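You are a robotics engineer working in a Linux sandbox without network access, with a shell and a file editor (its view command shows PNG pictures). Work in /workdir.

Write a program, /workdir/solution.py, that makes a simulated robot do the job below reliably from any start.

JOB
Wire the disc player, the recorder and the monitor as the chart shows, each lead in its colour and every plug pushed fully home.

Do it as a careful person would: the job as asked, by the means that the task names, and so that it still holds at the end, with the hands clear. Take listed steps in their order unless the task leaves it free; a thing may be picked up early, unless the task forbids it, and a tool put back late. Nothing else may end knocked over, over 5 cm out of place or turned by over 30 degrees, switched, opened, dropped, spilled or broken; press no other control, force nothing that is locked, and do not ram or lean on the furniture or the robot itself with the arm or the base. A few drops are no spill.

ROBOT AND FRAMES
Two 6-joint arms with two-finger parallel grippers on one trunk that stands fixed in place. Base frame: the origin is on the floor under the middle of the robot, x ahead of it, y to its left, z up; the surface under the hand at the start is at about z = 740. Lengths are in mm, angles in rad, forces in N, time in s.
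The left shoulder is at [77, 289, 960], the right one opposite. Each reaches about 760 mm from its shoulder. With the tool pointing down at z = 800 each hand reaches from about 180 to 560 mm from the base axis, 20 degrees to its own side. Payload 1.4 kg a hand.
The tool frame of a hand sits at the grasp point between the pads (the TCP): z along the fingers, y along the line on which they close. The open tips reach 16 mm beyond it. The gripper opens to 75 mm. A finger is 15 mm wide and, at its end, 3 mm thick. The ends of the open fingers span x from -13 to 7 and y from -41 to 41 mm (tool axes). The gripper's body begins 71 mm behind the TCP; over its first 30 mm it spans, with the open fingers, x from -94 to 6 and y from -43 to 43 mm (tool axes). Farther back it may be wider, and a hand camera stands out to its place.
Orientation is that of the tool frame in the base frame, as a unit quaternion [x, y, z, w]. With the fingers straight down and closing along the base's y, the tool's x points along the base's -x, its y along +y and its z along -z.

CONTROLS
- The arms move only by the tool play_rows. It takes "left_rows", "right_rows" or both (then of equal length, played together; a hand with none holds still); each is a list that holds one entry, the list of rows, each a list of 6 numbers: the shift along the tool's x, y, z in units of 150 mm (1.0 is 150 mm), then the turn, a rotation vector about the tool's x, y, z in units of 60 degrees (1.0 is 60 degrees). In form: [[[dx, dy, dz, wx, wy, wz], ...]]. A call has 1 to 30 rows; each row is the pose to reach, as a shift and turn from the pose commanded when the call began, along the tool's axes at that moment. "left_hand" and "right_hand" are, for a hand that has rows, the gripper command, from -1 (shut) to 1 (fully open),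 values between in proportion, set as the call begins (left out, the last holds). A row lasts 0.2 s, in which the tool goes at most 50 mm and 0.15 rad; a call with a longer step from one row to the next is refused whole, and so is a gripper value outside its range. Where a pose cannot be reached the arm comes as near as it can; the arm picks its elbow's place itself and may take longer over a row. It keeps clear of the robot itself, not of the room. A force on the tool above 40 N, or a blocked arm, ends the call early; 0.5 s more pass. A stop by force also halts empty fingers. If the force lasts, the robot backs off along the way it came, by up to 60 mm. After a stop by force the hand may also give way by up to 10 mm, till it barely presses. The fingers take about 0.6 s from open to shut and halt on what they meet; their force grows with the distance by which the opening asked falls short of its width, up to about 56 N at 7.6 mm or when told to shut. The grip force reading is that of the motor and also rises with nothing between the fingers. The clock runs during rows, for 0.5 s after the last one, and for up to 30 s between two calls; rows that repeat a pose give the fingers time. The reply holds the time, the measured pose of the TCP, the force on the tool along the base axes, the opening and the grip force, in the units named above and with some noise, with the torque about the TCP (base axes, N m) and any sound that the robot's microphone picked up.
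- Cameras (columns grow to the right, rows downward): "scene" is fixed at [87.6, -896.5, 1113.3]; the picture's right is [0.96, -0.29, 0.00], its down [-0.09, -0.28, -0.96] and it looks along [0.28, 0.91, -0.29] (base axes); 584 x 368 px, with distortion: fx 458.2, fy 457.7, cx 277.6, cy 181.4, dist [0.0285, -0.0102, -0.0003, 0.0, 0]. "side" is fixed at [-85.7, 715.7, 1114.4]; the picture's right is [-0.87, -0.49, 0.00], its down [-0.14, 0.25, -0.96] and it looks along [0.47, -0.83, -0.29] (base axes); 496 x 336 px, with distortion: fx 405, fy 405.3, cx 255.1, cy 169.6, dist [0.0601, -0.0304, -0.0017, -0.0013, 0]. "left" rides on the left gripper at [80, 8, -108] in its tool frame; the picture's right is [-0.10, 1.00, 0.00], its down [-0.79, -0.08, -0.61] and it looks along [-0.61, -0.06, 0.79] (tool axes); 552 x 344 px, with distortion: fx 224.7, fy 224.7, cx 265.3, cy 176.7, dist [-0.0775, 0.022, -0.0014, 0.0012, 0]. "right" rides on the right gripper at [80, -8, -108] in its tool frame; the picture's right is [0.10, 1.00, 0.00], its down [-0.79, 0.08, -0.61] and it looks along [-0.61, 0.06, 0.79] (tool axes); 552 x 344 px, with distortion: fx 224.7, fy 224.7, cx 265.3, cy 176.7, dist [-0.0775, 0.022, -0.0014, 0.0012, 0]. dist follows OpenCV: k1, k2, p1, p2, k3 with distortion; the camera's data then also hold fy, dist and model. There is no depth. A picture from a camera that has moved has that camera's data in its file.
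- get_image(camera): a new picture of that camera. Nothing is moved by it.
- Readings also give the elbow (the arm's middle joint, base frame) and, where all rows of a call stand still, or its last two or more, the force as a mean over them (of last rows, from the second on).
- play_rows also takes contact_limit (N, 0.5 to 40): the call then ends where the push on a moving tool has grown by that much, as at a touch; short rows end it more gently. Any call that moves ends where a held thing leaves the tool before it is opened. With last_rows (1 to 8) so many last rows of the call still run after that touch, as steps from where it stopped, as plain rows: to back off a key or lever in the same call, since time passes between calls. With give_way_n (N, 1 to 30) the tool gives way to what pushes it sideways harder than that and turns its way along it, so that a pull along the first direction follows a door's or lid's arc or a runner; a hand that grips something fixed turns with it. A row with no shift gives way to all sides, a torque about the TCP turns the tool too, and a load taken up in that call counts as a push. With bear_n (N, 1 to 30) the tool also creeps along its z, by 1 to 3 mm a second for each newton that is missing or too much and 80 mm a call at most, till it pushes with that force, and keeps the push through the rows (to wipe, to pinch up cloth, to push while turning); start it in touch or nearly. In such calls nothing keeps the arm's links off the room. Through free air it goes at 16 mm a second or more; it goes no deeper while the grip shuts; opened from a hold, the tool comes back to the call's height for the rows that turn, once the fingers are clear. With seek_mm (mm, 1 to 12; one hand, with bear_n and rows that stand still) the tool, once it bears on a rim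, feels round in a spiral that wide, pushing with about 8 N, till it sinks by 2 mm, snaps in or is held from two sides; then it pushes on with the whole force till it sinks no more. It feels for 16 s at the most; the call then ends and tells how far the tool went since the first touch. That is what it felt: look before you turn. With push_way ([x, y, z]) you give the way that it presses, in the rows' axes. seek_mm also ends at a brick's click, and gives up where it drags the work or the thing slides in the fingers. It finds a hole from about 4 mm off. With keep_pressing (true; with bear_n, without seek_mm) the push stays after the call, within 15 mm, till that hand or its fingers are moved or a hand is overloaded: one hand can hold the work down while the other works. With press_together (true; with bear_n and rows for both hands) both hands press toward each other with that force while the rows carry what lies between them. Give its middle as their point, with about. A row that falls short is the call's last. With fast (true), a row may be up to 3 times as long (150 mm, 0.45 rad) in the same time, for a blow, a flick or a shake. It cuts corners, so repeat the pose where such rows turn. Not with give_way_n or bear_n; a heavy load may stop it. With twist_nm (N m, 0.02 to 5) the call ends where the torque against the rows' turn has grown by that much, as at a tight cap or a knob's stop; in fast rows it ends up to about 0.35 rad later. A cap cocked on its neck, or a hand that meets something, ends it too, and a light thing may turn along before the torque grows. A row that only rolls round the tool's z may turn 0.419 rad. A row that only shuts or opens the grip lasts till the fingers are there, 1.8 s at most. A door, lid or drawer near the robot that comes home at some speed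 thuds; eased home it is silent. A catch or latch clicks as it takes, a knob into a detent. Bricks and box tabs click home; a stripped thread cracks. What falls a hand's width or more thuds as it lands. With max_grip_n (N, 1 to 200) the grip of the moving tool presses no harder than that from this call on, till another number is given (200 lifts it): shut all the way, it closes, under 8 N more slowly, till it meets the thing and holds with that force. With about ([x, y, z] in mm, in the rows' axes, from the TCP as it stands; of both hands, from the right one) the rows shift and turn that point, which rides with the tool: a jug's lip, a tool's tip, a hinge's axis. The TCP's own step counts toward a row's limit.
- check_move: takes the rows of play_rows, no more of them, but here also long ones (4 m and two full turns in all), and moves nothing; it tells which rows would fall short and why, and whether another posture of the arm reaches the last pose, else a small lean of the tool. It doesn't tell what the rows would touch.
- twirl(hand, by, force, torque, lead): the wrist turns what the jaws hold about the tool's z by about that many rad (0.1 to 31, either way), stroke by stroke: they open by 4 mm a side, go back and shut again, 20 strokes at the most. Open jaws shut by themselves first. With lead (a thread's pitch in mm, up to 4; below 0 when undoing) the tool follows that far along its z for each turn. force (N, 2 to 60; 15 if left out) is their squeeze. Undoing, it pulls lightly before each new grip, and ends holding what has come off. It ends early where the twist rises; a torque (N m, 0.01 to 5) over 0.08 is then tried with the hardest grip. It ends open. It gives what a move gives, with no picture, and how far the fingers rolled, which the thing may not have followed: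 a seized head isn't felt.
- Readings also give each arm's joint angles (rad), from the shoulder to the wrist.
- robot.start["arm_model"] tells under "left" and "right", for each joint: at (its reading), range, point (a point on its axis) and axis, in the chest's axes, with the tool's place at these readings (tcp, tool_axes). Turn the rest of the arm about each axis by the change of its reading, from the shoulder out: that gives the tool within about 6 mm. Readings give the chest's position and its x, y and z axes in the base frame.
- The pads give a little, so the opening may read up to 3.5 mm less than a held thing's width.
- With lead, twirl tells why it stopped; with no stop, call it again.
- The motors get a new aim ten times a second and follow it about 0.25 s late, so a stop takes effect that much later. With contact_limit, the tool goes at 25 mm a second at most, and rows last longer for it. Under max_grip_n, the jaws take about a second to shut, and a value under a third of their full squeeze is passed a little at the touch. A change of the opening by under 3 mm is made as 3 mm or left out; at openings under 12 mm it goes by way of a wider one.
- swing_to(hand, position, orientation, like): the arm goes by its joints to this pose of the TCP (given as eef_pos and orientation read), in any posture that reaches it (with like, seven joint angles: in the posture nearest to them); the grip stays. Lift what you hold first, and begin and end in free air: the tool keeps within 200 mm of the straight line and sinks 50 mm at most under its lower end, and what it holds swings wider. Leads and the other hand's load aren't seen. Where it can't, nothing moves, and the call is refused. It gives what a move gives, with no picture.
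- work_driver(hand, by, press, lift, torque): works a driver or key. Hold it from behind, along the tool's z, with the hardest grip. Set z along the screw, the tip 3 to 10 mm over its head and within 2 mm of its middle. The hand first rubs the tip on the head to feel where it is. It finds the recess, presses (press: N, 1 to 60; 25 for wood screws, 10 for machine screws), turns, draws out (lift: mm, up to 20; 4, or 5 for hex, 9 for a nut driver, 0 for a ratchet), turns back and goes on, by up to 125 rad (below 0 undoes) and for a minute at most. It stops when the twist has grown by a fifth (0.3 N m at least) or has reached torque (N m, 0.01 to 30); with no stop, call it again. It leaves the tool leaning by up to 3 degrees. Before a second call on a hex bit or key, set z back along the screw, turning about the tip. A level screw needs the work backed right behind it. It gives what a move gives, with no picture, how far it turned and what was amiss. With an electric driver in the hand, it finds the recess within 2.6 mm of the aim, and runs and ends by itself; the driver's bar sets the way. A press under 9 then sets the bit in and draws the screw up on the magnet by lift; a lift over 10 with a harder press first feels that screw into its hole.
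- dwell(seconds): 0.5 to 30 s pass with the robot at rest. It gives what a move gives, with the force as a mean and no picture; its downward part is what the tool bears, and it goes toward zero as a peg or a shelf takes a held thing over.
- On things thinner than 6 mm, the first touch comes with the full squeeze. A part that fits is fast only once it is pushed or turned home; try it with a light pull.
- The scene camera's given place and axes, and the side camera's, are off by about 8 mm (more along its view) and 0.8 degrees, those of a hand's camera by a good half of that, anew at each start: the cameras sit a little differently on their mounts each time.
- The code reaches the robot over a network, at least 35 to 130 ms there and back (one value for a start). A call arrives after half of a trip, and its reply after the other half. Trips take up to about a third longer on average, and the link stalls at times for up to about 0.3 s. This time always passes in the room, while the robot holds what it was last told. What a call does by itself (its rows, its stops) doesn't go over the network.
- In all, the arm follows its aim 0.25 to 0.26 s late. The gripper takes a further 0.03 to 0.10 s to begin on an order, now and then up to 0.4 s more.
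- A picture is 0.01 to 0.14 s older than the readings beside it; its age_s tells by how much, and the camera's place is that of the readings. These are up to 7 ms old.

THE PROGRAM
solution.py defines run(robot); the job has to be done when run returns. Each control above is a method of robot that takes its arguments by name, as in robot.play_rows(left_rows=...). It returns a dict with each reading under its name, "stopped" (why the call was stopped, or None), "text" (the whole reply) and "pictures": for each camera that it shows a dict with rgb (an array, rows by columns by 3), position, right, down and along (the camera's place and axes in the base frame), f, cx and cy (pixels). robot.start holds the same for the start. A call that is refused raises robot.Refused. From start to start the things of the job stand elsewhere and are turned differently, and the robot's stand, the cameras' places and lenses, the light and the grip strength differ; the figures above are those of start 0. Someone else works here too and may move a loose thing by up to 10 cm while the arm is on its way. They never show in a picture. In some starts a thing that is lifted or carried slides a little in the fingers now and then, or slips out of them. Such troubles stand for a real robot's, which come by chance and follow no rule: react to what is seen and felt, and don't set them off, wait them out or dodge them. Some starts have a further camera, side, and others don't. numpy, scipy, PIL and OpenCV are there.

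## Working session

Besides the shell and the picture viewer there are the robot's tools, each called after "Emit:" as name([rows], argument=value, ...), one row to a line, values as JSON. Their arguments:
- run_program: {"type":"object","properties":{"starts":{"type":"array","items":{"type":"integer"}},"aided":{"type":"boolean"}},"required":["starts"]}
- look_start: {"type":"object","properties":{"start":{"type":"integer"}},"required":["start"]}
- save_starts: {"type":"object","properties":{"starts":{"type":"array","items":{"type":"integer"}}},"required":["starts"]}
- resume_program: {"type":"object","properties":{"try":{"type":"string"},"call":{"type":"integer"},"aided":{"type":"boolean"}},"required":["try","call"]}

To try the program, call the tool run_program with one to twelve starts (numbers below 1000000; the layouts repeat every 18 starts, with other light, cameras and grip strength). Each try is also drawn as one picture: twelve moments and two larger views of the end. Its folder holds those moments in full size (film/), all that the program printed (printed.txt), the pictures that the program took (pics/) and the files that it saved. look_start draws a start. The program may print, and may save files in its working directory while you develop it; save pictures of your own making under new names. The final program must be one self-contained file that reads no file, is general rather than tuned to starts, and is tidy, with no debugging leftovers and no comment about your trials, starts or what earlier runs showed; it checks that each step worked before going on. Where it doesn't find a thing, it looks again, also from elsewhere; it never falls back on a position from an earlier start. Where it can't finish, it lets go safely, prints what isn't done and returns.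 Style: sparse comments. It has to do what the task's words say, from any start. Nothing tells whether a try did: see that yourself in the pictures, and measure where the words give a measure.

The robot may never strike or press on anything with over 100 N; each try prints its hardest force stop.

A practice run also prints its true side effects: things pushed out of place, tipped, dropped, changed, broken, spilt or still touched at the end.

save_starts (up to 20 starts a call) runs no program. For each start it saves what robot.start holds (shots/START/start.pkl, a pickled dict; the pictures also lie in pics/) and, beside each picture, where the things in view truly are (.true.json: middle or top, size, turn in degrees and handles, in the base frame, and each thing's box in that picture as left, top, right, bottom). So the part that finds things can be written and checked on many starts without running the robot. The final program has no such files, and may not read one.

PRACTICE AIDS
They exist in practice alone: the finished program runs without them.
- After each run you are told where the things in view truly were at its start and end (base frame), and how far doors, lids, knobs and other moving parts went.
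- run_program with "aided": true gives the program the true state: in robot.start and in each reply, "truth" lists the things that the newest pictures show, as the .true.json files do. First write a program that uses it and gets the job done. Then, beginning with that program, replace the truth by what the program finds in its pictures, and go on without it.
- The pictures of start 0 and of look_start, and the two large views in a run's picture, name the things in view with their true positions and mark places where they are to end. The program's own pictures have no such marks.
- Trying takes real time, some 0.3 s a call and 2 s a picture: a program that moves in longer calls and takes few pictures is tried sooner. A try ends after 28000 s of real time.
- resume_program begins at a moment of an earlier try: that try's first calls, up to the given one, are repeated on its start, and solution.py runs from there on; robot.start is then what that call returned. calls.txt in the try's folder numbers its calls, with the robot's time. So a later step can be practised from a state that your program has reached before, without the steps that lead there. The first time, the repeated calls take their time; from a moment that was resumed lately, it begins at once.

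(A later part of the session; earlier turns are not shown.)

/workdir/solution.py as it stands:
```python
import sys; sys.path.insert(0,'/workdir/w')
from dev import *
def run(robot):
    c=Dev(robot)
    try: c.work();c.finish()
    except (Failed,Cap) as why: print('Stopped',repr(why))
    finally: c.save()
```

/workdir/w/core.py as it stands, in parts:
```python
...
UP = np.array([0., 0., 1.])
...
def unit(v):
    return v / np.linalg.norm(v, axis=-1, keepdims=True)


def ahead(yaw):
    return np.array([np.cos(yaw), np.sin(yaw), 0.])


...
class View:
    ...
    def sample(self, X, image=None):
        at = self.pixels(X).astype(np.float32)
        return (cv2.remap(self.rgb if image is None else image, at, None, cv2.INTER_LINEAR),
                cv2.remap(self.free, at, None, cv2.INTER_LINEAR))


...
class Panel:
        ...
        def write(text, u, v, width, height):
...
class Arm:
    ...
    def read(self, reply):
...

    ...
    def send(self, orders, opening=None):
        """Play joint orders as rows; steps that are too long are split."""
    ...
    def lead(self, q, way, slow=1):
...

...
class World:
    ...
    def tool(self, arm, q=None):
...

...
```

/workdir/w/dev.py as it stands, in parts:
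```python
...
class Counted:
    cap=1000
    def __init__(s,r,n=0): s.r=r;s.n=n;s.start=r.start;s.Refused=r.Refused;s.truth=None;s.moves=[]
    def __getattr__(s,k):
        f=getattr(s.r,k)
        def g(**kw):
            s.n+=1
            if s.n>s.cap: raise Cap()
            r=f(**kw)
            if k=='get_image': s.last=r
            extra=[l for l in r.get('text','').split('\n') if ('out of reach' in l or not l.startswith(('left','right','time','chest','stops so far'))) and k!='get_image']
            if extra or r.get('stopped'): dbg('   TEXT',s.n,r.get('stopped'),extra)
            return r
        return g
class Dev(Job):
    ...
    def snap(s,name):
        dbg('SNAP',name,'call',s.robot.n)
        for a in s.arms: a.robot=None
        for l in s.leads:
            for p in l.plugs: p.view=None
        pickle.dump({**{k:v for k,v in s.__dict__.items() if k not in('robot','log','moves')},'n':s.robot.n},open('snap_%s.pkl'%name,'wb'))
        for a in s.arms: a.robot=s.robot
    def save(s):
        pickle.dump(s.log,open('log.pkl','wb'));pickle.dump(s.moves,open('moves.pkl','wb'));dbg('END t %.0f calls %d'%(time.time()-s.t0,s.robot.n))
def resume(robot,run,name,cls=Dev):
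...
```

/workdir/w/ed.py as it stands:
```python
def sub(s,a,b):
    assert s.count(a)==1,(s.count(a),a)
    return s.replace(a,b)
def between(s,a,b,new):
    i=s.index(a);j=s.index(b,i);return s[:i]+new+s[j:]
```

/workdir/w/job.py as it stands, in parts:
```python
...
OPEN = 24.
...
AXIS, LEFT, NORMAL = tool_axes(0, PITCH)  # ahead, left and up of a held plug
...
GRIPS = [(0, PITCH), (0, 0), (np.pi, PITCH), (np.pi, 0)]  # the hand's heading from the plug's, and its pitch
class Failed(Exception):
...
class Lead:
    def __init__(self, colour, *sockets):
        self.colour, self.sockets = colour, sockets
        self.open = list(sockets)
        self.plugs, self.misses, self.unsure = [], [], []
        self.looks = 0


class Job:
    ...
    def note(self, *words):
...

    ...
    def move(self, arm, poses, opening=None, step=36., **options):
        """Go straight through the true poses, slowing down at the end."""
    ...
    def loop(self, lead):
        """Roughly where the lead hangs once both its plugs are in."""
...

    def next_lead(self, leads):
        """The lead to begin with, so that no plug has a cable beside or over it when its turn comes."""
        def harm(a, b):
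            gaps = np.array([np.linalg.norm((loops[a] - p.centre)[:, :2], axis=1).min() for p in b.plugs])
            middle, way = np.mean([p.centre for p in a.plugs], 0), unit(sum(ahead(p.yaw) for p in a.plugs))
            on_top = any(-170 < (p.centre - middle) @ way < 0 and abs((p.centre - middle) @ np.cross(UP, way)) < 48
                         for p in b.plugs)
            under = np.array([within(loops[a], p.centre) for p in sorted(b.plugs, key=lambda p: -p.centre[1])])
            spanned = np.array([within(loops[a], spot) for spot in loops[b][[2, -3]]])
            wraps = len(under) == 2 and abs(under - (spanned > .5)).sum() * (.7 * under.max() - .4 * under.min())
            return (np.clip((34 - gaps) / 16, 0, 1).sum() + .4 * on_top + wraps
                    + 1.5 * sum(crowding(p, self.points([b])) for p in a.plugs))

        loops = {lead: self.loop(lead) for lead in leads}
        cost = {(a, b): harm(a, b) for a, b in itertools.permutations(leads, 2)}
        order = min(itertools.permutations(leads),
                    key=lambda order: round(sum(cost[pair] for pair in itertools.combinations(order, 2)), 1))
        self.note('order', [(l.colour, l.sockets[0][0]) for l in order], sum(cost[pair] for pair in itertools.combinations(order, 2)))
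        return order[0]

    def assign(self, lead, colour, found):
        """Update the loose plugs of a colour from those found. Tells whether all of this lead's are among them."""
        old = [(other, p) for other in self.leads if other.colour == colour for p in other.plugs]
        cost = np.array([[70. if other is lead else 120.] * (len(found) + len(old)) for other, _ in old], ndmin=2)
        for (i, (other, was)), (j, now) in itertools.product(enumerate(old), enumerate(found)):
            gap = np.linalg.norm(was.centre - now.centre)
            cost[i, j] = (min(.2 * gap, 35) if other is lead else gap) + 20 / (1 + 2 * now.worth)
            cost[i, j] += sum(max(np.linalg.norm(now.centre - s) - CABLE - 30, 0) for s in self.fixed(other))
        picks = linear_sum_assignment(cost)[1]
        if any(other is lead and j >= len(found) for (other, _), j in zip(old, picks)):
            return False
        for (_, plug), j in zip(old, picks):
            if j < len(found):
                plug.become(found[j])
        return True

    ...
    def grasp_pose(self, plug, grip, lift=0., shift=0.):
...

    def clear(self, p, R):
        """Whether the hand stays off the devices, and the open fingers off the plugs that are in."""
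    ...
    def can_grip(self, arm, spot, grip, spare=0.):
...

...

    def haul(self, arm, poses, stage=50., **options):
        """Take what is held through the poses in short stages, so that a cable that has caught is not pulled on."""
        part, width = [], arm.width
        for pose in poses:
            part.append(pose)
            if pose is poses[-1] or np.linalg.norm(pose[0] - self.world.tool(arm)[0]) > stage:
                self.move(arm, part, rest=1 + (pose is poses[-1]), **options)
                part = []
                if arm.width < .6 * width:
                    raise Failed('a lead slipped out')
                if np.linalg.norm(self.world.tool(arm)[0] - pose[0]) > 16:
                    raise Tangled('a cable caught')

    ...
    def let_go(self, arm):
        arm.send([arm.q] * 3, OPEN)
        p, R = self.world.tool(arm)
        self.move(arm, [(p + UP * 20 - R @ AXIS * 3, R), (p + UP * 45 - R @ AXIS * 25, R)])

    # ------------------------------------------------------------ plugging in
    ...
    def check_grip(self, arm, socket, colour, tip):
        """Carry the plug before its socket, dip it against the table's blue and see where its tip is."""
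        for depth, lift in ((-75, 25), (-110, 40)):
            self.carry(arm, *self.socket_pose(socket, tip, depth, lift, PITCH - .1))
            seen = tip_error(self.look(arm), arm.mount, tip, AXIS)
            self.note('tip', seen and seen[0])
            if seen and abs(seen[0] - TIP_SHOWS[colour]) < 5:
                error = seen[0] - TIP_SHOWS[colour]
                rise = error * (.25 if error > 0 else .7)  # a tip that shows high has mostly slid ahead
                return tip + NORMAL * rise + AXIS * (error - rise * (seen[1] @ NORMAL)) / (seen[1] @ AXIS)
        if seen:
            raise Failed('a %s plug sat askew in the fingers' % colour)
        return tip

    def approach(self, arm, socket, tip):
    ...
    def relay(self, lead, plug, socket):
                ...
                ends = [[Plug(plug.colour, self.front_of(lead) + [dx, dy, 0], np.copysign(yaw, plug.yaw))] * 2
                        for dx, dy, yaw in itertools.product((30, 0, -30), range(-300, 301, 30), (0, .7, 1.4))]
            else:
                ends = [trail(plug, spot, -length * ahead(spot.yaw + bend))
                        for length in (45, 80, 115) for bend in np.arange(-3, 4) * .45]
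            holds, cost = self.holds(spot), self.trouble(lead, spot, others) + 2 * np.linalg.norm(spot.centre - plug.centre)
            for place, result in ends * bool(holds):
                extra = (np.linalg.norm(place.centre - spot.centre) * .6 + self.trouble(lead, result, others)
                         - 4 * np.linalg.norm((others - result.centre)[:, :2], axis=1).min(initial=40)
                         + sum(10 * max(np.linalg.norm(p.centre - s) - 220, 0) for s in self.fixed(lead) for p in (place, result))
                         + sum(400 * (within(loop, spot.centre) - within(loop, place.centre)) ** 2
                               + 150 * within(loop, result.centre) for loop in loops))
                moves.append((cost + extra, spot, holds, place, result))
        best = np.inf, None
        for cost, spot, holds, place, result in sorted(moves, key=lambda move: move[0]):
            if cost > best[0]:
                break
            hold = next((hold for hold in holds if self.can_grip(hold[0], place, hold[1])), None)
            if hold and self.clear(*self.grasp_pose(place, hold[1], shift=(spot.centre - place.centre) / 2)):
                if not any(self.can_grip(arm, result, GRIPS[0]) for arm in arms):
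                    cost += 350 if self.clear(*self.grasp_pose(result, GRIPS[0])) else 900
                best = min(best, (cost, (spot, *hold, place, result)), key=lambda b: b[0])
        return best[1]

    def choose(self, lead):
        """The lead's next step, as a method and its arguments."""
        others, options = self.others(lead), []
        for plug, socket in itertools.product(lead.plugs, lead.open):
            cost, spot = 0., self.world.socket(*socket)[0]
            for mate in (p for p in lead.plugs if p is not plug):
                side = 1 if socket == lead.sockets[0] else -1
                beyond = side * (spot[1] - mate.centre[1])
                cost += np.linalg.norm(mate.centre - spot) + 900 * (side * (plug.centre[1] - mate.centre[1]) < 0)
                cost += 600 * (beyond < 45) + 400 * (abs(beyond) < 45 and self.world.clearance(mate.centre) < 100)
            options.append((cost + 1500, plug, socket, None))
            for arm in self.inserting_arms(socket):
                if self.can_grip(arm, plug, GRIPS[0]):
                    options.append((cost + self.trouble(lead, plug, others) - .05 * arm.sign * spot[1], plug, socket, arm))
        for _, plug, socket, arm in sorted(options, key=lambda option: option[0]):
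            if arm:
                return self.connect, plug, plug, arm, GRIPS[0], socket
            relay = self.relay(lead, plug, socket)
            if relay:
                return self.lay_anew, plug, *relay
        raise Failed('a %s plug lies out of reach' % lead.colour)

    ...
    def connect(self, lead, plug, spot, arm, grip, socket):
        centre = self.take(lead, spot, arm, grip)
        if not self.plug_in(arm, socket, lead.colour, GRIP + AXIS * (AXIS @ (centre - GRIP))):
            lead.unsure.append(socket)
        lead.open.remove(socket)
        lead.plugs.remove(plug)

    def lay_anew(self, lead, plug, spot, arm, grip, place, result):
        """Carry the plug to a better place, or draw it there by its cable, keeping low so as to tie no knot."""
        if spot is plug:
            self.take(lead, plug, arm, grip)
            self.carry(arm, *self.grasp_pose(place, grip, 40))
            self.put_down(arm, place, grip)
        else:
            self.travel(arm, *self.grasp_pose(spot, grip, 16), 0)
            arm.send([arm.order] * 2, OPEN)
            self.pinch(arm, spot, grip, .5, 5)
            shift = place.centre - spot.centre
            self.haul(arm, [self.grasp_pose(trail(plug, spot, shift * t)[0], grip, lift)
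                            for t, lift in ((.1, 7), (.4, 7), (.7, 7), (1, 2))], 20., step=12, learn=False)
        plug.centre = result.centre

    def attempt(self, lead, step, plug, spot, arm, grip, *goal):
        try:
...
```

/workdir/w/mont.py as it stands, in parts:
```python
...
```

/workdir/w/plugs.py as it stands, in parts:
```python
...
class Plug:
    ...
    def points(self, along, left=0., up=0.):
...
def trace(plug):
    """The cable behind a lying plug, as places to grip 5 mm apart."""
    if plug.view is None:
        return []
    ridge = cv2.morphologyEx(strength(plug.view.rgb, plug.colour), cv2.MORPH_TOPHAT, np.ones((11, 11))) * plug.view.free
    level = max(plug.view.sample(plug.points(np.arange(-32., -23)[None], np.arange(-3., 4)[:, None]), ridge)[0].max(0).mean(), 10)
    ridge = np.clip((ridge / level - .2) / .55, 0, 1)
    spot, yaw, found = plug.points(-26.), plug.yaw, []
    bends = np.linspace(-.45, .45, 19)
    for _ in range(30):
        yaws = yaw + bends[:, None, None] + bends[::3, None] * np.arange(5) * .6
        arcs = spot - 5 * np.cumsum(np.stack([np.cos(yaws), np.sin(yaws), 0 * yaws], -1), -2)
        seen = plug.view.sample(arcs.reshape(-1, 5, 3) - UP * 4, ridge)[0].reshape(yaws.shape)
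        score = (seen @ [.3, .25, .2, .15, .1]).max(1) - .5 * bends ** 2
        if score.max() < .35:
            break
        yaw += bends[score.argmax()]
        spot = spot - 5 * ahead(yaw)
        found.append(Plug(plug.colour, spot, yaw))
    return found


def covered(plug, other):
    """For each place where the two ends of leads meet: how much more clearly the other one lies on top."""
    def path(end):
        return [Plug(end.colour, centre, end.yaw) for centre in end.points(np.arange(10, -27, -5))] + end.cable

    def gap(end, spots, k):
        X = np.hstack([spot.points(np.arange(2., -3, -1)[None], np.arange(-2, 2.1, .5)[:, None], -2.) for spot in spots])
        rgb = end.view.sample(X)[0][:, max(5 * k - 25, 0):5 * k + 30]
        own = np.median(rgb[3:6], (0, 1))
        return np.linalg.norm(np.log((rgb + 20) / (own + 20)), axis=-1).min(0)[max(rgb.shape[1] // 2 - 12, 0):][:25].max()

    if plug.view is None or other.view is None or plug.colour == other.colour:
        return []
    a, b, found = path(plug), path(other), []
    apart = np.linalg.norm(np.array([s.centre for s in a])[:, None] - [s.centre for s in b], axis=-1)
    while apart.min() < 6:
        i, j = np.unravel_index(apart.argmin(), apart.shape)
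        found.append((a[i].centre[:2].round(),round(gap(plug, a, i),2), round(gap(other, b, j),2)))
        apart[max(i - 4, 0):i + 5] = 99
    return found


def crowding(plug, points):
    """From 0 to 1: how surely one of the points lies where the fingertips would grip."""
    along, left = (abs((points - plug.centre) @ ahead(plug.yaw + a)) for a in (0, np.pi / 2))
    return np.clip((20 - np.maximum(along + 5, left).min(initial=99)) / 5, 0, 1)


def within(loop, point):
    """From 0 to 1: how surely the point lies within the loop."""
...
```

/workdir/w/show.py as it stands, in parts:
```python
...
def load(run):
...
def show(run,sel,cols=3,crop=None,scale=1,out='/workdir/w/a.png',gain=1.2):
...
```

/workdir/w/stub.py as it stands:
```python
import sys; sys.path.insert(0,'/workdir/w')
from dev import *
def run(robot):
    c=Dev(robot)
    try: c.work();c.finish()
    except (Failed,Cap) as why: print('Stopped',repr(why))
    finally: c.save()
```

View /workdir/w/a.png

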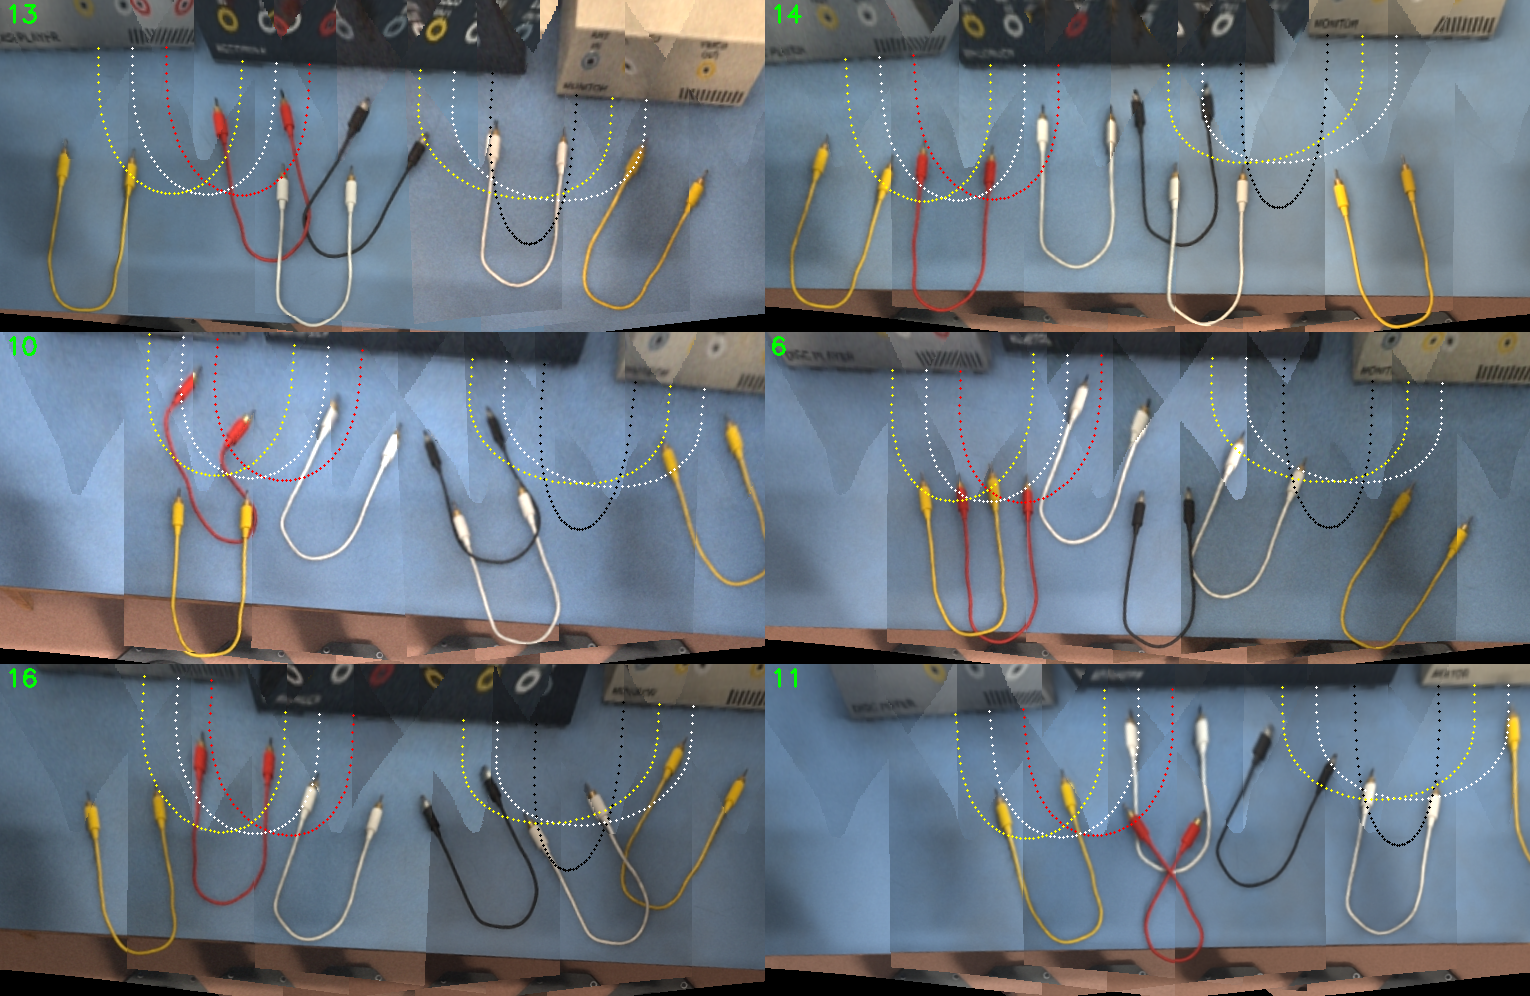

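```bash
cd /workdir/w && cp core.py core_v5.py && cp plugs.py plugs_v5.py && cp job.py job_v5.py && sed -i 's/for _ in range(30):/for _ in range(38):/' plugs.py && time python3 t30.py
```

```text
0 white 0 black 1 [([279.0, -75.0], 0.09000000357627869, 1.9199999570846558), ([284.0, -77.0], 0.09000000357627869, 1.840000033378601)]
2 white 0 black 1 [([342.0, 130.0], 1.4500000476837158, 0.1599999964237213), ([339.0, 126.0], 1.2899999618530273, 0.1599999964237213)]
3 red 0 white 0 [([298.0, 70.0], 0.2800000011920929, 0.7900000214576721)]
4 white 0 black 1 [([311.0, 91.0], 0.10000000149011612, 1.4600000381469727)]
5 red 0 white 0 [([333.0, 23.0], 0.07999999821186066, 1.100000023841858), ([333.0, 23.0], 0.07999999821186066, 1.4800000190734863)]
5 white 1 black 1 [([297.0, -184.0], 1.1399999856948853, 0.27000001072883606), ([297.0, -184.0], 1.1399999856948853, 0.07999999821186066), ([294.0, -186.0], 1.5299999713897705, 0.27000001072883606), ([294.0, -186.0], 1.5299999713897705, 0.09000000357627869)]
6 red 0 yellow 0 [([224.0, 229.0], 0.6100000143051147, 0.05999999865889549), ([224.0, 229.0], 0.6100000143051147, 0.07000000029802322)]
6 white 1 black 1 [([296.0, -24.0], 0.1899999976158142, 0.14000000059604645), ([332.0, -27.0], 0.03999999910593033, 0.07999999821186066)]
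8 white 1 yellow 1 [([286.0, -168.0], 0.6700000166893005, 0.18000000715255737), ([286.0, -168.0], 0.6200000047683716, 0.18000000715255737)]
9 white 0 black 1 [([318.0, 77.0], 0.10000000149011612, 1.8200000524520874), ([338.0, 78.0], 0.07000000029802322, 0.4000000059604645)]
10 red 0 yellow 0 [([264.0, 195.0], 0.07999999821186066, 0.07999999821186066), ([324.0, 193.0], 0.07000000029802322, 0.14000000059604645), ([289.0, 194.0], 0.07000000029802322, 0.10000000149011612)]
10 white 1 black 1 [([318.0, -74.0], 1.1399999856948853, 0.10999999940395355), ([335.0, -153.0], 1.2300000190734863, 0.12999999523162842), ([350.0, -147.0], 1.3300000429153442, 0.1899999976158142), ([259.0, -176.0], 0.03999999910593033, 0.10999999940395355), ([283.0, -172.0], 0.03999999910593033, 0.10999999940395355), ([325.0, -156.0], 0.05000000074505806, 1.1200000047683716)]
11 red 0 white 0 [([334.0, 1.0], 0.25, 0.10000000149011612)]
12 white 1 yellow 1 [([292.0, -98.0], 0.7099999785423279, 0.07999999821186066), ([294.0, -100.0], 0.7699999809265137, 0.07999999821186066)]
12 white 0 black 1 [([322.0, 184.0], 1.1399999856948853, 0.1599999964237213), ([322.0, 182.0], 1.1200000047683716, 0.1599999964237213)]
13 red 0 white 0 [([275.0, 152.0], 1.2200000286102295, 0.10999999940395355), ([276.0, 150.0], 1.399999976158142, 0.18000000715255737)]
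13 red 0 black 1 [([303.0, 119.0], 0.28999999165534973, 0.44999998807907104), ([342.0, 118.0], 0.7099999785423279, 0.550000011920929), ([303.0, 119.0], 0.28999999165534973, 0.6700000166893005)]
13 white 0 black 1 [([279.0, 69.0], 0.05999999865889549, 1.9600000381469727), ([279.0, 69.0], 0.05999999865889549, 1.8600000143051147)]
14 white 1 black 1 [([293.0, 0.0], 0.03999999910593033, 2.0999999046325684), ([293.0, 0.0], 0.03999999910593033, 2.009999990463257)]
15 red 0 yellow 0 [([321.0, 256.0], 0.6700000166893005, 0.11999999731779099), ([322.0, 260.0], 0.7300000190734863, 0.11999999731779099)]
15 white 0 black 1 [([313.0, 101.0], 0.05999999865889549, 0.3199999928474426), ([252.0, 119.0], 0.05000000074505806, 0.15000000596046448), ([289.0, 106.0], 0.05999999865889549, 0.1599999964237213), ([313.0, 101.0], 0.05999999865889549, 0.3400000035762787), ([243.0, 128.0], 0.07000000029802322, 0.1599999964237213)]
16 white 1 yellow 1 [([356.0, -254.0], 0.2199999988079071, 0.4099999964237213), ([294.0, -283.0], 0.17000000178813934, 0.550000011920929), ([294.0, -283.0], 0.17000000178813934, 0.5099999904632568)]
real	3m12.925s
user	3m12.470s
sys	0m1.434s
```

```bash
cd /workdir/w && python3 - <<'E'
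from ed import *
s=open('plugs.py').read()
s=between(s,'def covered(plug, other):','def crowding(','''def covered(plug, other):
    """From 0 to 1: how clearly the other's cable breaks the colour of this one where they cross."""
    def path(end):
        return [Plug(end.colour, centre, end.yaw) for centre in end.points(np.arange(10, -27, -5))] + end.cable

    def gap(end, spots, k):
        X = np.hstack([spot.points(np.arange(2., -3, -1)[None], np.arange(-2, 2.1, .5)[:, None], -2.) for spot in spots])
        rgb = end.view.sample(X)[0][:, max(5 * k - 25, 0):5 * k + 30]
        change = np.linalg.norm(np.log((rgb + 20) / (np.median(rgb[3:6], (0, 1)) + 20)), axis=-1).min(0)
        return change[max(len(change) // 2 - 12, 0):][:25].max()

    if plug.view is None or other.view is None or plug.colour == other.colour:
        return 0.
    a, b, best = path(plug), path(other), 0.
    apart = np.linalg.norm(np.array([s.centre for s in a])[:, None] - [s.centre for s in b], axis=-1)
    while apart.min() < 6:
        i, j = np.unravel_index(apart.argmin(), apart.shape)
        best = max(best, (gap(plug, a, i) - gap(other, b, j) - .2) / .3)
        apart[max(i - 4, 0):i + 5] = 99
    return min(best, 1.)


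''')
open('plugs.py','w').write(s)
s=open('job.py').read()
s=between(s,'    def next_lead(self, leads):','    def assign(','''    def next_lead(self, leads):
        """The lead to begin with, so that none has a cable beside its plugs or over it when its turn comes."""
        def harm(a, b):
            gaps = np.array([np.linalg.norm((loops[a] - p.centre)[:, :2], axis=1).min() for p in b.plugs])
            middle, way = np.mean([p.centre for p in a.plugs], 0), unit(sum(ahead(p.yaw) for p in a.plugs))
            in_bight = any(-170 < (p.centre - middle) @ way < 0 and abs((p.centre - middle) @ np.cross(UP, way)) < 48
                           for p in b.plugs)
            inside = np.array([within(loops[a], p.centre) for p in sorted(b.plugs, key=lambda p: -p.centre[1])])
            spanned = np.array([within(loops[a], spot) for spot in loops[b][[2, -3]]])
            wraps = len(inside) == 2 and abs(inside - (spanned > .5)).sum() * (.7 * inside.max() - .4 * inside.min())
            return (np.clip((34 - gaps) / 16, 0, 1).sum() + wraps + 1.5 * sum(crowding(p, self.points([b])) for p in a.plugs)
                    + max(3 * under[a, b], 1.5 * in_bight * (1 - under[b, a])))

        pairs = list(itertools.permutations(leads, 2))
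        loops = {lead: self.loop(lead) for lead in leads}
        under = {(a, b): max((covered(p, q) for p in a.plugs for q in b.plugs), default=0) for a, b in pairs}
        cost = {(a, b): harm(a, b) if a.plugs else 0 for a, b in pairs}
        order = min(itertools.permutations(leads),
                    key=lambda order: round(sum(cost[pair] for pair in itertools.combinations(order, 2)), 1))
        self.note('order', [(l.colour, l.sockets[0][0]) for l in order], sum(cost[pair] for pair in itertools.combinations(order, 2)), [(a.colour, a.sockets[0][0], 'under', b.colour, b.sockets[0][0], round(float(u), 1)) for (a, b), u in under.items() if u > 0])
        return order[0]

''')
open('job.py','w').write(s)
s=open('dev.py').read()
s=sub(s,'''        for l in s.leads:
            for p in l.plugs: p.view=None
''','''        vs=[(p,p.view) for l in s.leads for p in l.plugs]
        for p,_ in vs: p.view=None
''')
s=sub(s,'''        for a in s.arms: a.robot=s.robot
    def save''','''        for a in s.arms: a.robot=s.robot
        for p,v in vs: p.view=v
    def save''')
open('dev.py','w').write(s)
E
cat > t31.py <<'E'
from lay import *
F=pickle.load(open('fresh.pkl','rb'))
for k,j in F.items():
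    j.note=lambda *a:print(k,*a)
    j.next_lead(j.leads)
E
time python3 t31.py
```

```text
0 order [('red', 0), ('white', 1), ('yellow', 0), ('white', 0), ('black', 1), ('yellow', 1)] 2.6101425898185098 [('black', 1, 'under', 'white', 0, 1.0)]
1 order [('white', 1), ('black', 1), ('white', 0), ('red', 0), ('yellow', 0), ('yellow', 1)] 1.5043326390326328 []
2 order [('yellow', 1), ('white', 1), ('black', 1), ('white', 0), ('red', 0), ('yellow', 0)] 1.834391912201564 [('white', 0, 'under', 'black', 1, 1.0)]
3 order [('red', 0), ('white', 1), ('yellow', 0), ('white', 0), ('black', 1), ('yellow', 1)] 2.142451526787425 [('white', 0, 'under', 'red', 0, 1.0)]
4 order [('red', 0), ('yellow', 0), ('white', 0), ('yellow', 1), ('white', 1), ('black', 1)] 2.1818355140779717 [('black', 1, 'under', 'white', 0, 1.0)]
5 order [('red', 0), ('white', 0), ('yellow', 0), ('black', 1), ('white', 1), ('yellow', 1)] 5.1865249185607 [('white', 1, 'under', 'black', 1, 1.0), ('white', 0, 'under', 'red', 0, 1.0)]
6 order [('white', 1), ('yellow', 0), ('white', 0), ('red', 0), ('black', 1), ('yellow', 1)] 3.321760716165697 [('red', 0, 'under', 'yellow', 0, 1.0)]
8 order [('white', 0), ('red', 0), ('yellow', 0), ('yellow', 1), ('white', 1), ('black', 1)] 5.572909543316894 [('white', 1, 'under', 'yellow', 1, 0.9)]
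9 order [('white', 1), ('yellow', 0), ('white', 0), ('yellow', 1), ('black', 1), ('red', 0)] 1.5151384028624846 [('black', 1, 'under', 'white', 0, 1.0)]
10 order [('white', 0), ('red', 0), ('yellow', 0), ('black', 1), ('yellow', 1), ('white', 1)] 6.417169927803858 [('white', 1, 'under', 'black', 1, 1.0), ('black', 1, 'under', 'white', 1, 1.0)]
11 order [('white', 1), ('yellow', 0), ('white', 0), ('red', 0), ('black', 1), ('yellow', 1)] 4.024050100852607 []
12 order [('red', 0), ('yellow', 0), ('yellow', 1), ('white', 1), ('black', 1), ('white', 0)] 4.581285741581436 [('white', 1, 'under', 'yellow', 1, 1.0), ('white', 0, 'under', 'black', 1, 1.0)]
13 order [('white', 0), ('red', 0), ('yellow', 0), ('yellow', 1), ('white', 1), ('black', 1)] 2.474663530564153 [('red', 0, 'under', 'white', 0, 1.0), ('black', 1, 'under', 'red', 0, 0.6), ('black', 1, 'under', 'white', 0, 1.0)]
14 order [('red', 0), ('white', 1), ('yellow', 0), ('white', 0), ('black', 1), ('yellow', 1)] 3.555759195556064 [('black', 1, 'under', 'white', 1, 1.0)]
15 order [('white', 1), ('yellow', 0), ('red', 0), ('white', 0), ('black', 1), ('yellow', 1)] 3.813096071640797 [('red', 0, 'under', 'yellow', 0, 1.0), ('black', 1, 'under', 'white', 0, 0.3)]
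16 order [('white', 1), ('white', 0), ('red', 0), ('yellow', 0), ('black', 1), ('yellow', 1)] 4.378279712577227 [('yellow', 1, 'under', 'white', 1, 0.6)]
real	0m1.493s
user	0m1.199s
sys	0m0.410s
```

```bash
cd /workdir && for r in runs/039_* runs/049_* runs/031_*; do echo $r $(grep -c '] tip ' $r/dbg.txt) $(grep  '] tip ' $r/dbg.txt | awk '{printf "%s ", $NF}'); done; cat w/rep.py
```

```text
runs/039_start12 12 -1.5 -0.75 1.25 1.5 -0.5 -0.75 2.25 2.0 0.5 -2.0 0.25 0.0
runs/039_start13 20 -1.75 -3.25 -2.0 -5.25 -4.0 0.5 -0.25 0.25 -0.75 -0.75 1.25 None 5.0 -7.0 -7.25 -1.5 None 2.0 2.5 1.75
runs/039_start14 10 0.25 -1.25 -2.0 0.5 -0.5 0.0 0.0 0.5 1.0 -0.5
runs/039_start15 21 0.75 -0.25 -0.25 -0.75 -0.75 None None None None -4.25 -3.5 -1.25 2.0 1.5 -0.75 1.25 -0.75 -3.25 None None -2.25
runs/039_start16 12 0.5 -0.25 -0.75 -1.25 -1.25 0.25 -0.75 -1.0 0.25 2.5 -3.25 -0.5
runs/039_start3 15 -1.25 -1.25 1.25 None 0.0 -0.75 -1.25 0.75 0.5 None 1.0 None 2.0 -0.25 -0.5
runs/049_start20 13 1.5 0.0 0.0 -0.25 0.5 -0.25 None 2.5 2.5 0.0 -0.5 0.75 -0.25
runs/049_start24 12 -0.5 0.25 0.0 -1.0 1.5 -1.5 1.5 -0.75 2.5 1.25 0.0 0.25
runs/049_start31 15 -1.75 -2.25 0.0 1.25 -0.5 -0.5 -0.75 0.0 None 1.25 -1.25 None None None None
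runs/049_start32 14 -1.0 0.25 -0.5 2.25 1.0 0.0 1.5 None 0.5 None 6.5 0.5 0.5 0.25
runs/031_start11 6 -0.5 -0.25 -1.25 -1.25 0.0 -0.5
runs/031_start2 6 0.75 1.0 -0.5 -0.75 0.25 2.5
runs/031_start4 8 -0.25 -1.25 -1.5 0.5 1.75 -2.25 -0.25 -1.0
runs/031_start6 36 -0.5 -0.25 1.25 -0.5 1.5 1.0 1.0 0.5 0.5 -1.0 -4.75 -0.25 -0.25 -1.25 -0.75 -2.75 -2.75 -2.0 None -0.5 -8.0 -5.75 -7.75 -2.0 -0.5 -0.25 None None -6.75 -5.75 -7.5 -6.75 -5.5 -1.5 -1.25 -0.75
runs/031_start8 6 1.75 -0.5 2.0 0.5 -0.25 0.25
runs/031_start9 7 0.75 0.5 1.0 -0.5 -1.25 0.5 -0.25
import sys,re,glob
for d in sorted(glob.glob('/workdir/runs/%s*'%sys.argv[1])):
    try: t=open(d+'/dbg.txt').read()
    except: continue
    ok=len(re.findall('RESULT.*heard',t));print('=====',d.split('/')[-1],'heard',ok,re.findall('END.*',t),'F',' '.join(re.findall(r'push (\S+) .*SNAP',t)))
    for l in t.split('\n'):
        if re.search('FAILED|PUT OFF|SILENT|drag|stopped in|thud|lay_anew|out of reach|RECOVER|slid|ENTER.*False|PUSH HOME| true',l): print('  ',re.sub(r' +',' ',l)[:170])
```

```bash
cd /workdir && tail -60 runs/049_start31/dbg.txt | cut -c1-200; cat runs/049_start31/printed.txt | tail; ls runs/049_start31 runs/049_start31/film
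```

```text
[698 #158] next lay_anew <black 345 22 -84° w1.63> False left [ 0. 28.] (<black 338 23 0° w0.00>, <black 338 23 0° w0.00>)
[700 #159] seen [<black 345 27 -86° w0.43>]
[700 #159] shift [0. 0. 0.]
[703 #160] seen []
[703 #160] fouling 0
[705 #160] held [ 0.7  2.  11.3] 11.3
SNAP p711 call 711
[713 #161] refind [<black 283 163 172° w0.68>, <black 341 26 -88° w0.52>]
[713 #161] next lay_anew <black 341 26 -88° w1.63> False left [ 0. 28.] (<black 338 23 0° w0.00>, <black 338 23 0° w0.00>)
[715 #162] seen [<black 342 25 -88° w0.54>]
[715 #162] shift [0. 0. 0.]
[718 #163] seen []
[718 #163] fouling 0
[720 #163] held [-1.3  1.4 12.8] 11.3
SNAP p726 call 726
[728 #164] refind [<black 285 164 173° w0.58>, <black 338 23 -89° w0.41>]
[728 #164] next lay_anew <black 338 23 -89° w1.63> False left [ 0. 28.] (<black 338 23 0° w0.00>, <black 338 23 0° w0.00>)
[730 #165] seen [<black 339 27 -90° w0.44>]
[730 #165] shift [0. 0. 0.]
[733 #166] seen []
[733 #166] fouling 0
[735 #166] held [-1.7  0.3 12.5] 11.3
SNAP p741 call 741
[743 #167] refind [<black 290 164 173° w0.60>, <black 344 23 -80° w0.45>]
[743 #167] next lay_anew <black 344 23 -80° w1.63> False left [ 0. 28.] (<black 338 23 0° w0.00>, <black 338 23 0° w0.00>)
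[745 #168] seen [<black 344 28 -81° w0.54>]
[745 #168] shift [0. 0. 0.]
[748 #169] seen []
[748 #169] fouling 0
[750 #169] held [-0.9  0.5 12.3] 11.3
SNAP p757 call 757
[759 #170] refind [<black 287 166 171° w0.60>, <black 338 24 -86° w0.51>]
[759 #170] next lay_anew <black 338 24 -86° w1.63> False left [ 0. 28.] (<black 338 23 0° w0.00>, <black 338 23 0° w0.00>)
[761 #171] seen [<black 339 23 -86° w0.52>]
[761 #171] shift [0. 0. 0.]
[764 #172] seen []
[764 #172] fouling 0
[766 #172] held [-0.4  0.6 12. ] 11.3
SNAP p772 call 772
[774 #173] refind [<black 292 167 170° w0.56>, <black 335 24 -85° w0.46>]
[774 #173] next lay_anew <black 335 24 -85° w1.63> False left [ 0. 28.] (<black 338 23 0° w0.00>, <black 338 23 0° w0.00>)
[776 #174] seen [<black 335 30 -85° w0.47>]
[776 #174] shift [0. 0. 0.]
[779 #175] seen []
[779 #175] fouling 0
[781 #175] held [ 0.1 -0.7 12. ] 11.3
SNAP p787 call 787
[789 #176] refind [<black 294 168 170° w0.51>, <black 341 26 -80° w0.46>]
[789 #176] next lay_anew <black 341 26 -80° w1.63> False left [ 0. 28.] (<black 338 23 0° w0.00>, <black 338 23 0° w0.00>)
[791 #177] seen [<black 342 25 -80° w0.56>]
[791 #177] shift [0. 0. 0.]
[794 #178] seen []
[794 #178] fouling 0
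[796 #178] held [ 0.1  0.6 11.7] 11.3
[805 #179] empty [(1, 145), (1, 295), (2, 0), (2, 140)]
[807 #180] empty [(1, 145), (2, 0), (2, 140)]
[810 #181] empty [(1, 145), (1, 295), (2, 0)]
[812 #182] empty [(1, 145), (1, 295), (2, 0)]
[814 #183] empty [(1, 145), (1, 295)]
END t 2655 calls 815
Trying again: a black plug had moved
Trying again: the recorder was lost from sight
Trying again: a black lead was missed
Trying again: a black plug had moved
Not done: no black plug in ANT OUT of the recorder
Not done: no black plug in ANT IN of the monitor
runs/049_start31:
calls.txt
dbg.txt
film
film.png
log.pkl
moves.pkl
pics
printed.txt
snap_lead0.pkl
snap_lead1.pkl
snap_lead2.pkl
snap_lead3.pkl
snap_lead4.pkl
snap_lead5.pkl
snap_p115.pkl
snap_p125.pkl
snap_p152.pkl
snap_p200.pkl
snap_p226.pkl
snap_p256.pkl
snap_p26.pkl
snap_p282.pkl
snap_p312.pkl
snap_p343.pkl
snap_p351.pkl
snap_p453.pkl
snap_p462.pkl
snap_p473.pkl
snap_p491.pkl
snap_p508.pkl
snap_p524.pkl
snap_p551.pkl
snap_p56.pkl
snap_p566.pkl
snap_p576.pkl
snap_p592.pkl
snap_p607.pkl
snap_p622.pkl
snap_p638.pkl
snap_p653.pkl
snap_p680.pkl
snap_p696.pkl
snap_p711.pkl
snap_p726.pkl
snap_p741.pkl
snap_p757.pkl
snap_p772.pkl
snap_p787.pkl
snap_p85.pkl
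solution.py

runs/049_start31/film:
00_0s.png
01_59s.png
02_98s.png
03_156s.png
04_247s.png
05_385s.png
06_534s.png
07_737s.png
08_915s.png
09_1128s.png
10_1318s.png
11_1566s.png
```

```bash
cd /workdir && sed -n 790,820p runs/049_start31/calls.txt | cut -c1-220; cd w && python3 -c "
from show import *
L=load('049_start31');print([(i,l['side'],l['width']) for i,l in enumerate(L)][-12:])
show('049_start31',[174,175,178,179,182,183],3)"
```

```text
790 1513.4 s play_rows
791 1513.5 s get_image
792 1515.5 s play_rows
793 1516.7 s play_rows
794 1516.7 s get_image
795 1518.6 s play_rows
796 1520.1 s play_rows
797 1521.9 s play_rows
798 1527.2 s play_rows
799 1530.0 s play_rows
800 1531.4 s play_rows
801 1532.6 s play_rows
802 1534.4 s play_rows
803 1540.7 s play_rows
804 1543.7 s play_rows
805 1543.8 s get_image
806 1547.0 s play_rows
807 1547.1 s get_image
808 1551.0 s play_rows
809 1556.4 s play_rows
810 1556.5 s get_image
811 1560.2 s play_rows
812 1560.3 s get_image
813 1563.6 s play_rows
814 1563.7 s get_image
815 1566.3 s play_rows
[(172, 'left', 24.1), (173, 'left', 0.0), (174, 'left', 0.0), (175, 'left', 24.1), (176, 'left', 0.0), (177, 'left', 0.0), (178, 'left', 24.1), (179, 'right', 0.0), (180, 'right', 0.0), (181, 'left', 11.3), (182, 'left', 11.3), (183, 'left', 11.3)]
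```

View /workdir/w/a.png

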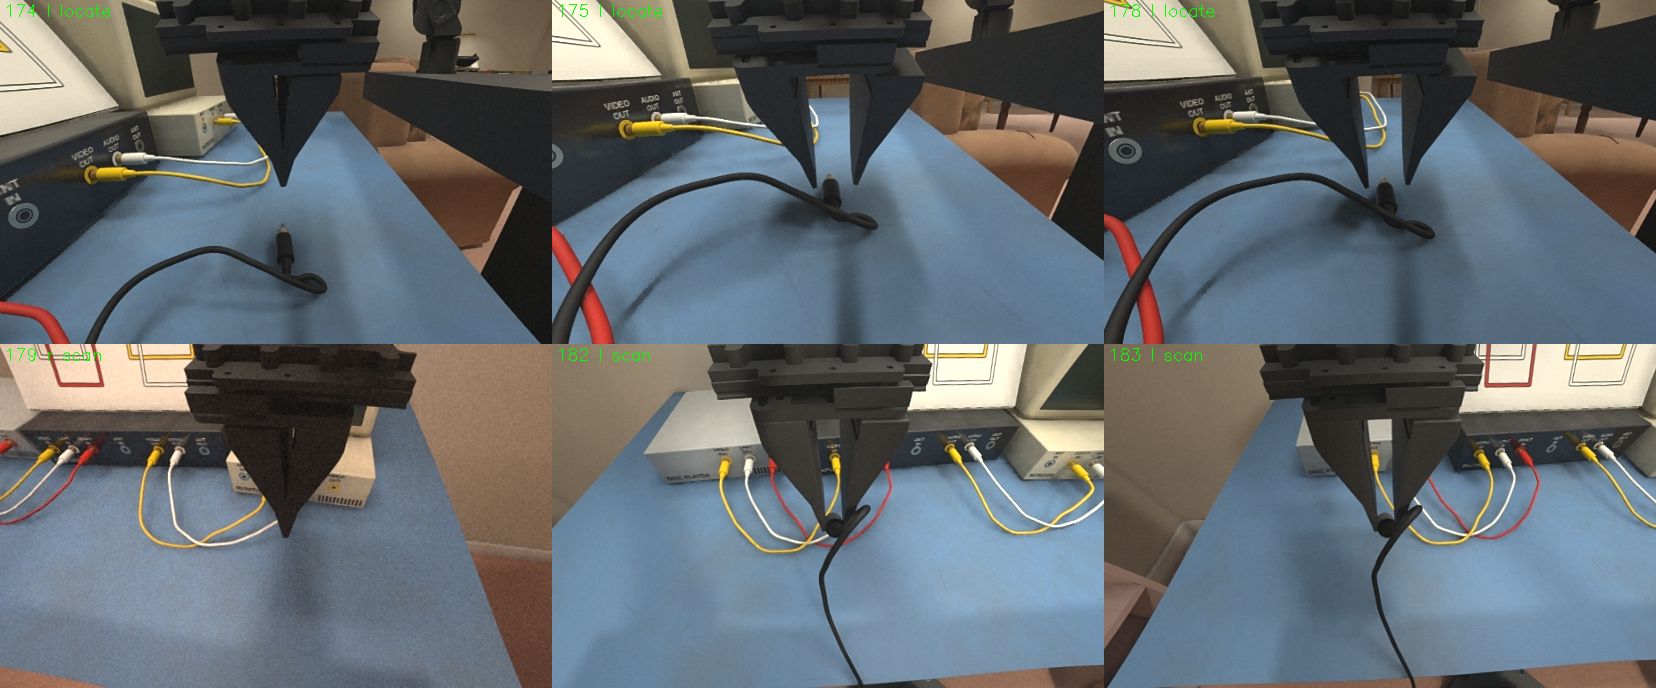

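```bash
cd /workdir/w && python3 - <<'E'
from ed import *
s=open('job.py').read()
s=sub(s,"1.5 * in_bight * (1 - under[b, a])","2.5 * in_bight * (1 - under[b, a])")
s=sub(s,'''        if seen:
            raise Failed('a %s plug sat askew in the fingers' % colour)
        return tip
''','''        raise Failed('a %s plug sat askew in the fingers' % colour)
''')
s=sub(s,"self.plugs, self.misses, self.unsure = [], [], []","self.plugs, self.misses, self.laid, self.unsure = [], [], [], []")
s=sub(s,'''        arm.send([arm.q] * 3, OPEN)
        p, R = self.world.tool(arm)
        self.move(arm, [(p + UP * 20 - R @ AXIS * 3, R), (p + UP * 45 - R @ AXIS * 25, R)])
''','''        """Open and rise, till the fingers shut on nothing."""
        for opening in (OPEN, 36, 36):
            arm.send([arm.q] * 3, opening)
            p, R = self.world.tool(arm)
            self.move(arm, [(p + UP * 20 - R @ AXIS * 3, R), (p + UP * 45 - R @ AXIS * 25, R)])
            arm.send([arm.order] * 2, 0)
            if arm.width < .5:
                break
            self.note('STILL HELD', arm.width)
''')
s=sub(s,"def haul(self, arm, poses, stage=50., **options):","def haul(self, arm, poses, stage=30., **options):")
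s=sub(s,'''                         - 4 * np.linalg.norm((others - result.centre)''','''                         + 250 * sum(np.linalg.norm(result.centre - at) < 50 for at in lead.laid)
                         - 4 * np.linalg.norm((others - result.centre)''')
s=sub(s,'''                    cost += 350 if self.clear(*self.grasp_pose(result, GRIPS[0])) else 900
''','''                    cost += 350 if self.clear(*self.grasp_pose(result, GRIPS[0])) else 900
                sprung = Plug(plug.colour, result.centre, plug.yaw)  # a bent cable may turn the plug back
                if lead.laid and not any(self.can_grip(arm, sprung, GRIPS[0]) for arm in arms):
                    cost += 200
''')
s=sub(s,"options.append((cost + 1500, plug, socket, None))","options.append((cost + 1500 + 400 * len(lead.laid), plug, socket, None))")
s=sub(s,'''        lead.plugs.remove(plug)
''','''        lead.plugs.remove(plug)
        lead.laid = []
''')
s=sub(s,'''        plug.centre = result.centre
''','''        plug.centre = result.centre
        lead.laid.append(result.centre)
''')
open('job.py','w').write(s)
E
sed -i 's/cap=1000/cap=750/' dev.py; sed -i "s/PUSH HOME| true/PUSH HOME|STILL|order| true/" rep.py; python3 t31.py | cut -c1-130; grep -h "width\|held" ../runs/049_start20/dbg.txt | head -5; cp stub.py ../solution.py
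```

```text
0 order [('red', 0), ('white', 1), ('yellow', 0), ('white', 0), ('black', 1), ('yellow', 1)] 2.6101425898185098 [('black', 1, 'und
1 order [('white', 1), ('black', 1), ('white', 0), ('red', 0), ('yellow', 0), ('yellow', 1)] 1.5043326390326328 []
2 order [('yellow', 1), ('white', 1), ('black', 1), ('white', 0), ('red', 0), ('yellow', 0)] 1.834391912201564 [('white', 0, 'unde
3 order [('red', 0), ('white', 1), ('yellow', 0), ('white', 0), ('black', 1), ('yellow', 1)] 2.142451526787425 [('white', 0, 'unde
4 order [('red', 0), ('yellow', 0), ('white', 0), ('yellow', 1), ('white', 1), ('black', 1)] 2.1818355140779717 [('black', 1, 'und
5 order [('red', 0), ('white', 0), ('yellow', 0), ('black', 1), ('white', 1), ('yellow', 1)] 5.1865249185607 [('white', 1, 'under'
6 order [('white', 1), ('yellow', 0), ('white', 0), ('red', 0), ('black', 1), ('yellow', 1)] 3.321760716165697 [('red', 0, 'under'
8 order [('white', 0), ('red', 0), ('yellow', 0), ('yellow', 1), ('white', 1), ('black', 1)] 5.572909543316894 [('white', 1, 'unde
9 order [('white', 1), ('yellow', 0), ('red', 0), ('white', 0), ('yellow', 1), ('black', 1)] 2.2465076769317878 [('black', 1, 'und
10 order [('white', 0), ('yellow', 0), ('red', 0), ('black', 1), ('yellow', 1), ('white', 1)] 6.983615082644304 [('white', 1, 'und
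11 order [('white', 1), ('yellow', 0), ('red', 0), ('white', 0), ('black', 1), ('yellow', 1)] 4.917323500061013 []
12 order [('red', 0), ('yellow', 0), ('yellow', 1), ('white', 1), ('black', 1), ('white', 0)] 4.581285741581436 [('white', 1, 'und
13 order [('white', 0), ('red', 0), ('yellow', 0), ('yellow', 1), ('white', 1), ('black', 1)] 2.474663530564153 [('red', 0, 'under
14 order [('red', 0), ('white', 1), ('yellow', 0), ('white', 0), ('black', 1), ('yellow', 1)] 3.555759195556064 [('black', 1, 'und
15 order [('white', 1), ('yellow', 0), ('red', 0), ('white', 0), ('black', 1), ('yellow', 1)] 3.813096071640797 [('red', 0, 'under
16 order [('white', 1), ('white', 0), ('red', 0), ('yellow', 0), ('black', 1), ('yellow', 1)] 4.378279712577227 [('yellow', 1, 'un
[35 #14] held [-0.6 -0.7 12.2] 11.4
[67 #21] held [-4.7  2.3 13.5] 11.3
[113 #30] held [-0.1  0.2 12.3] 11.7
[140 #37] held [-1.8  1.  13.1] 11.4
[171 #44] held [ 0.8  1.7 11.7] 11.4
```

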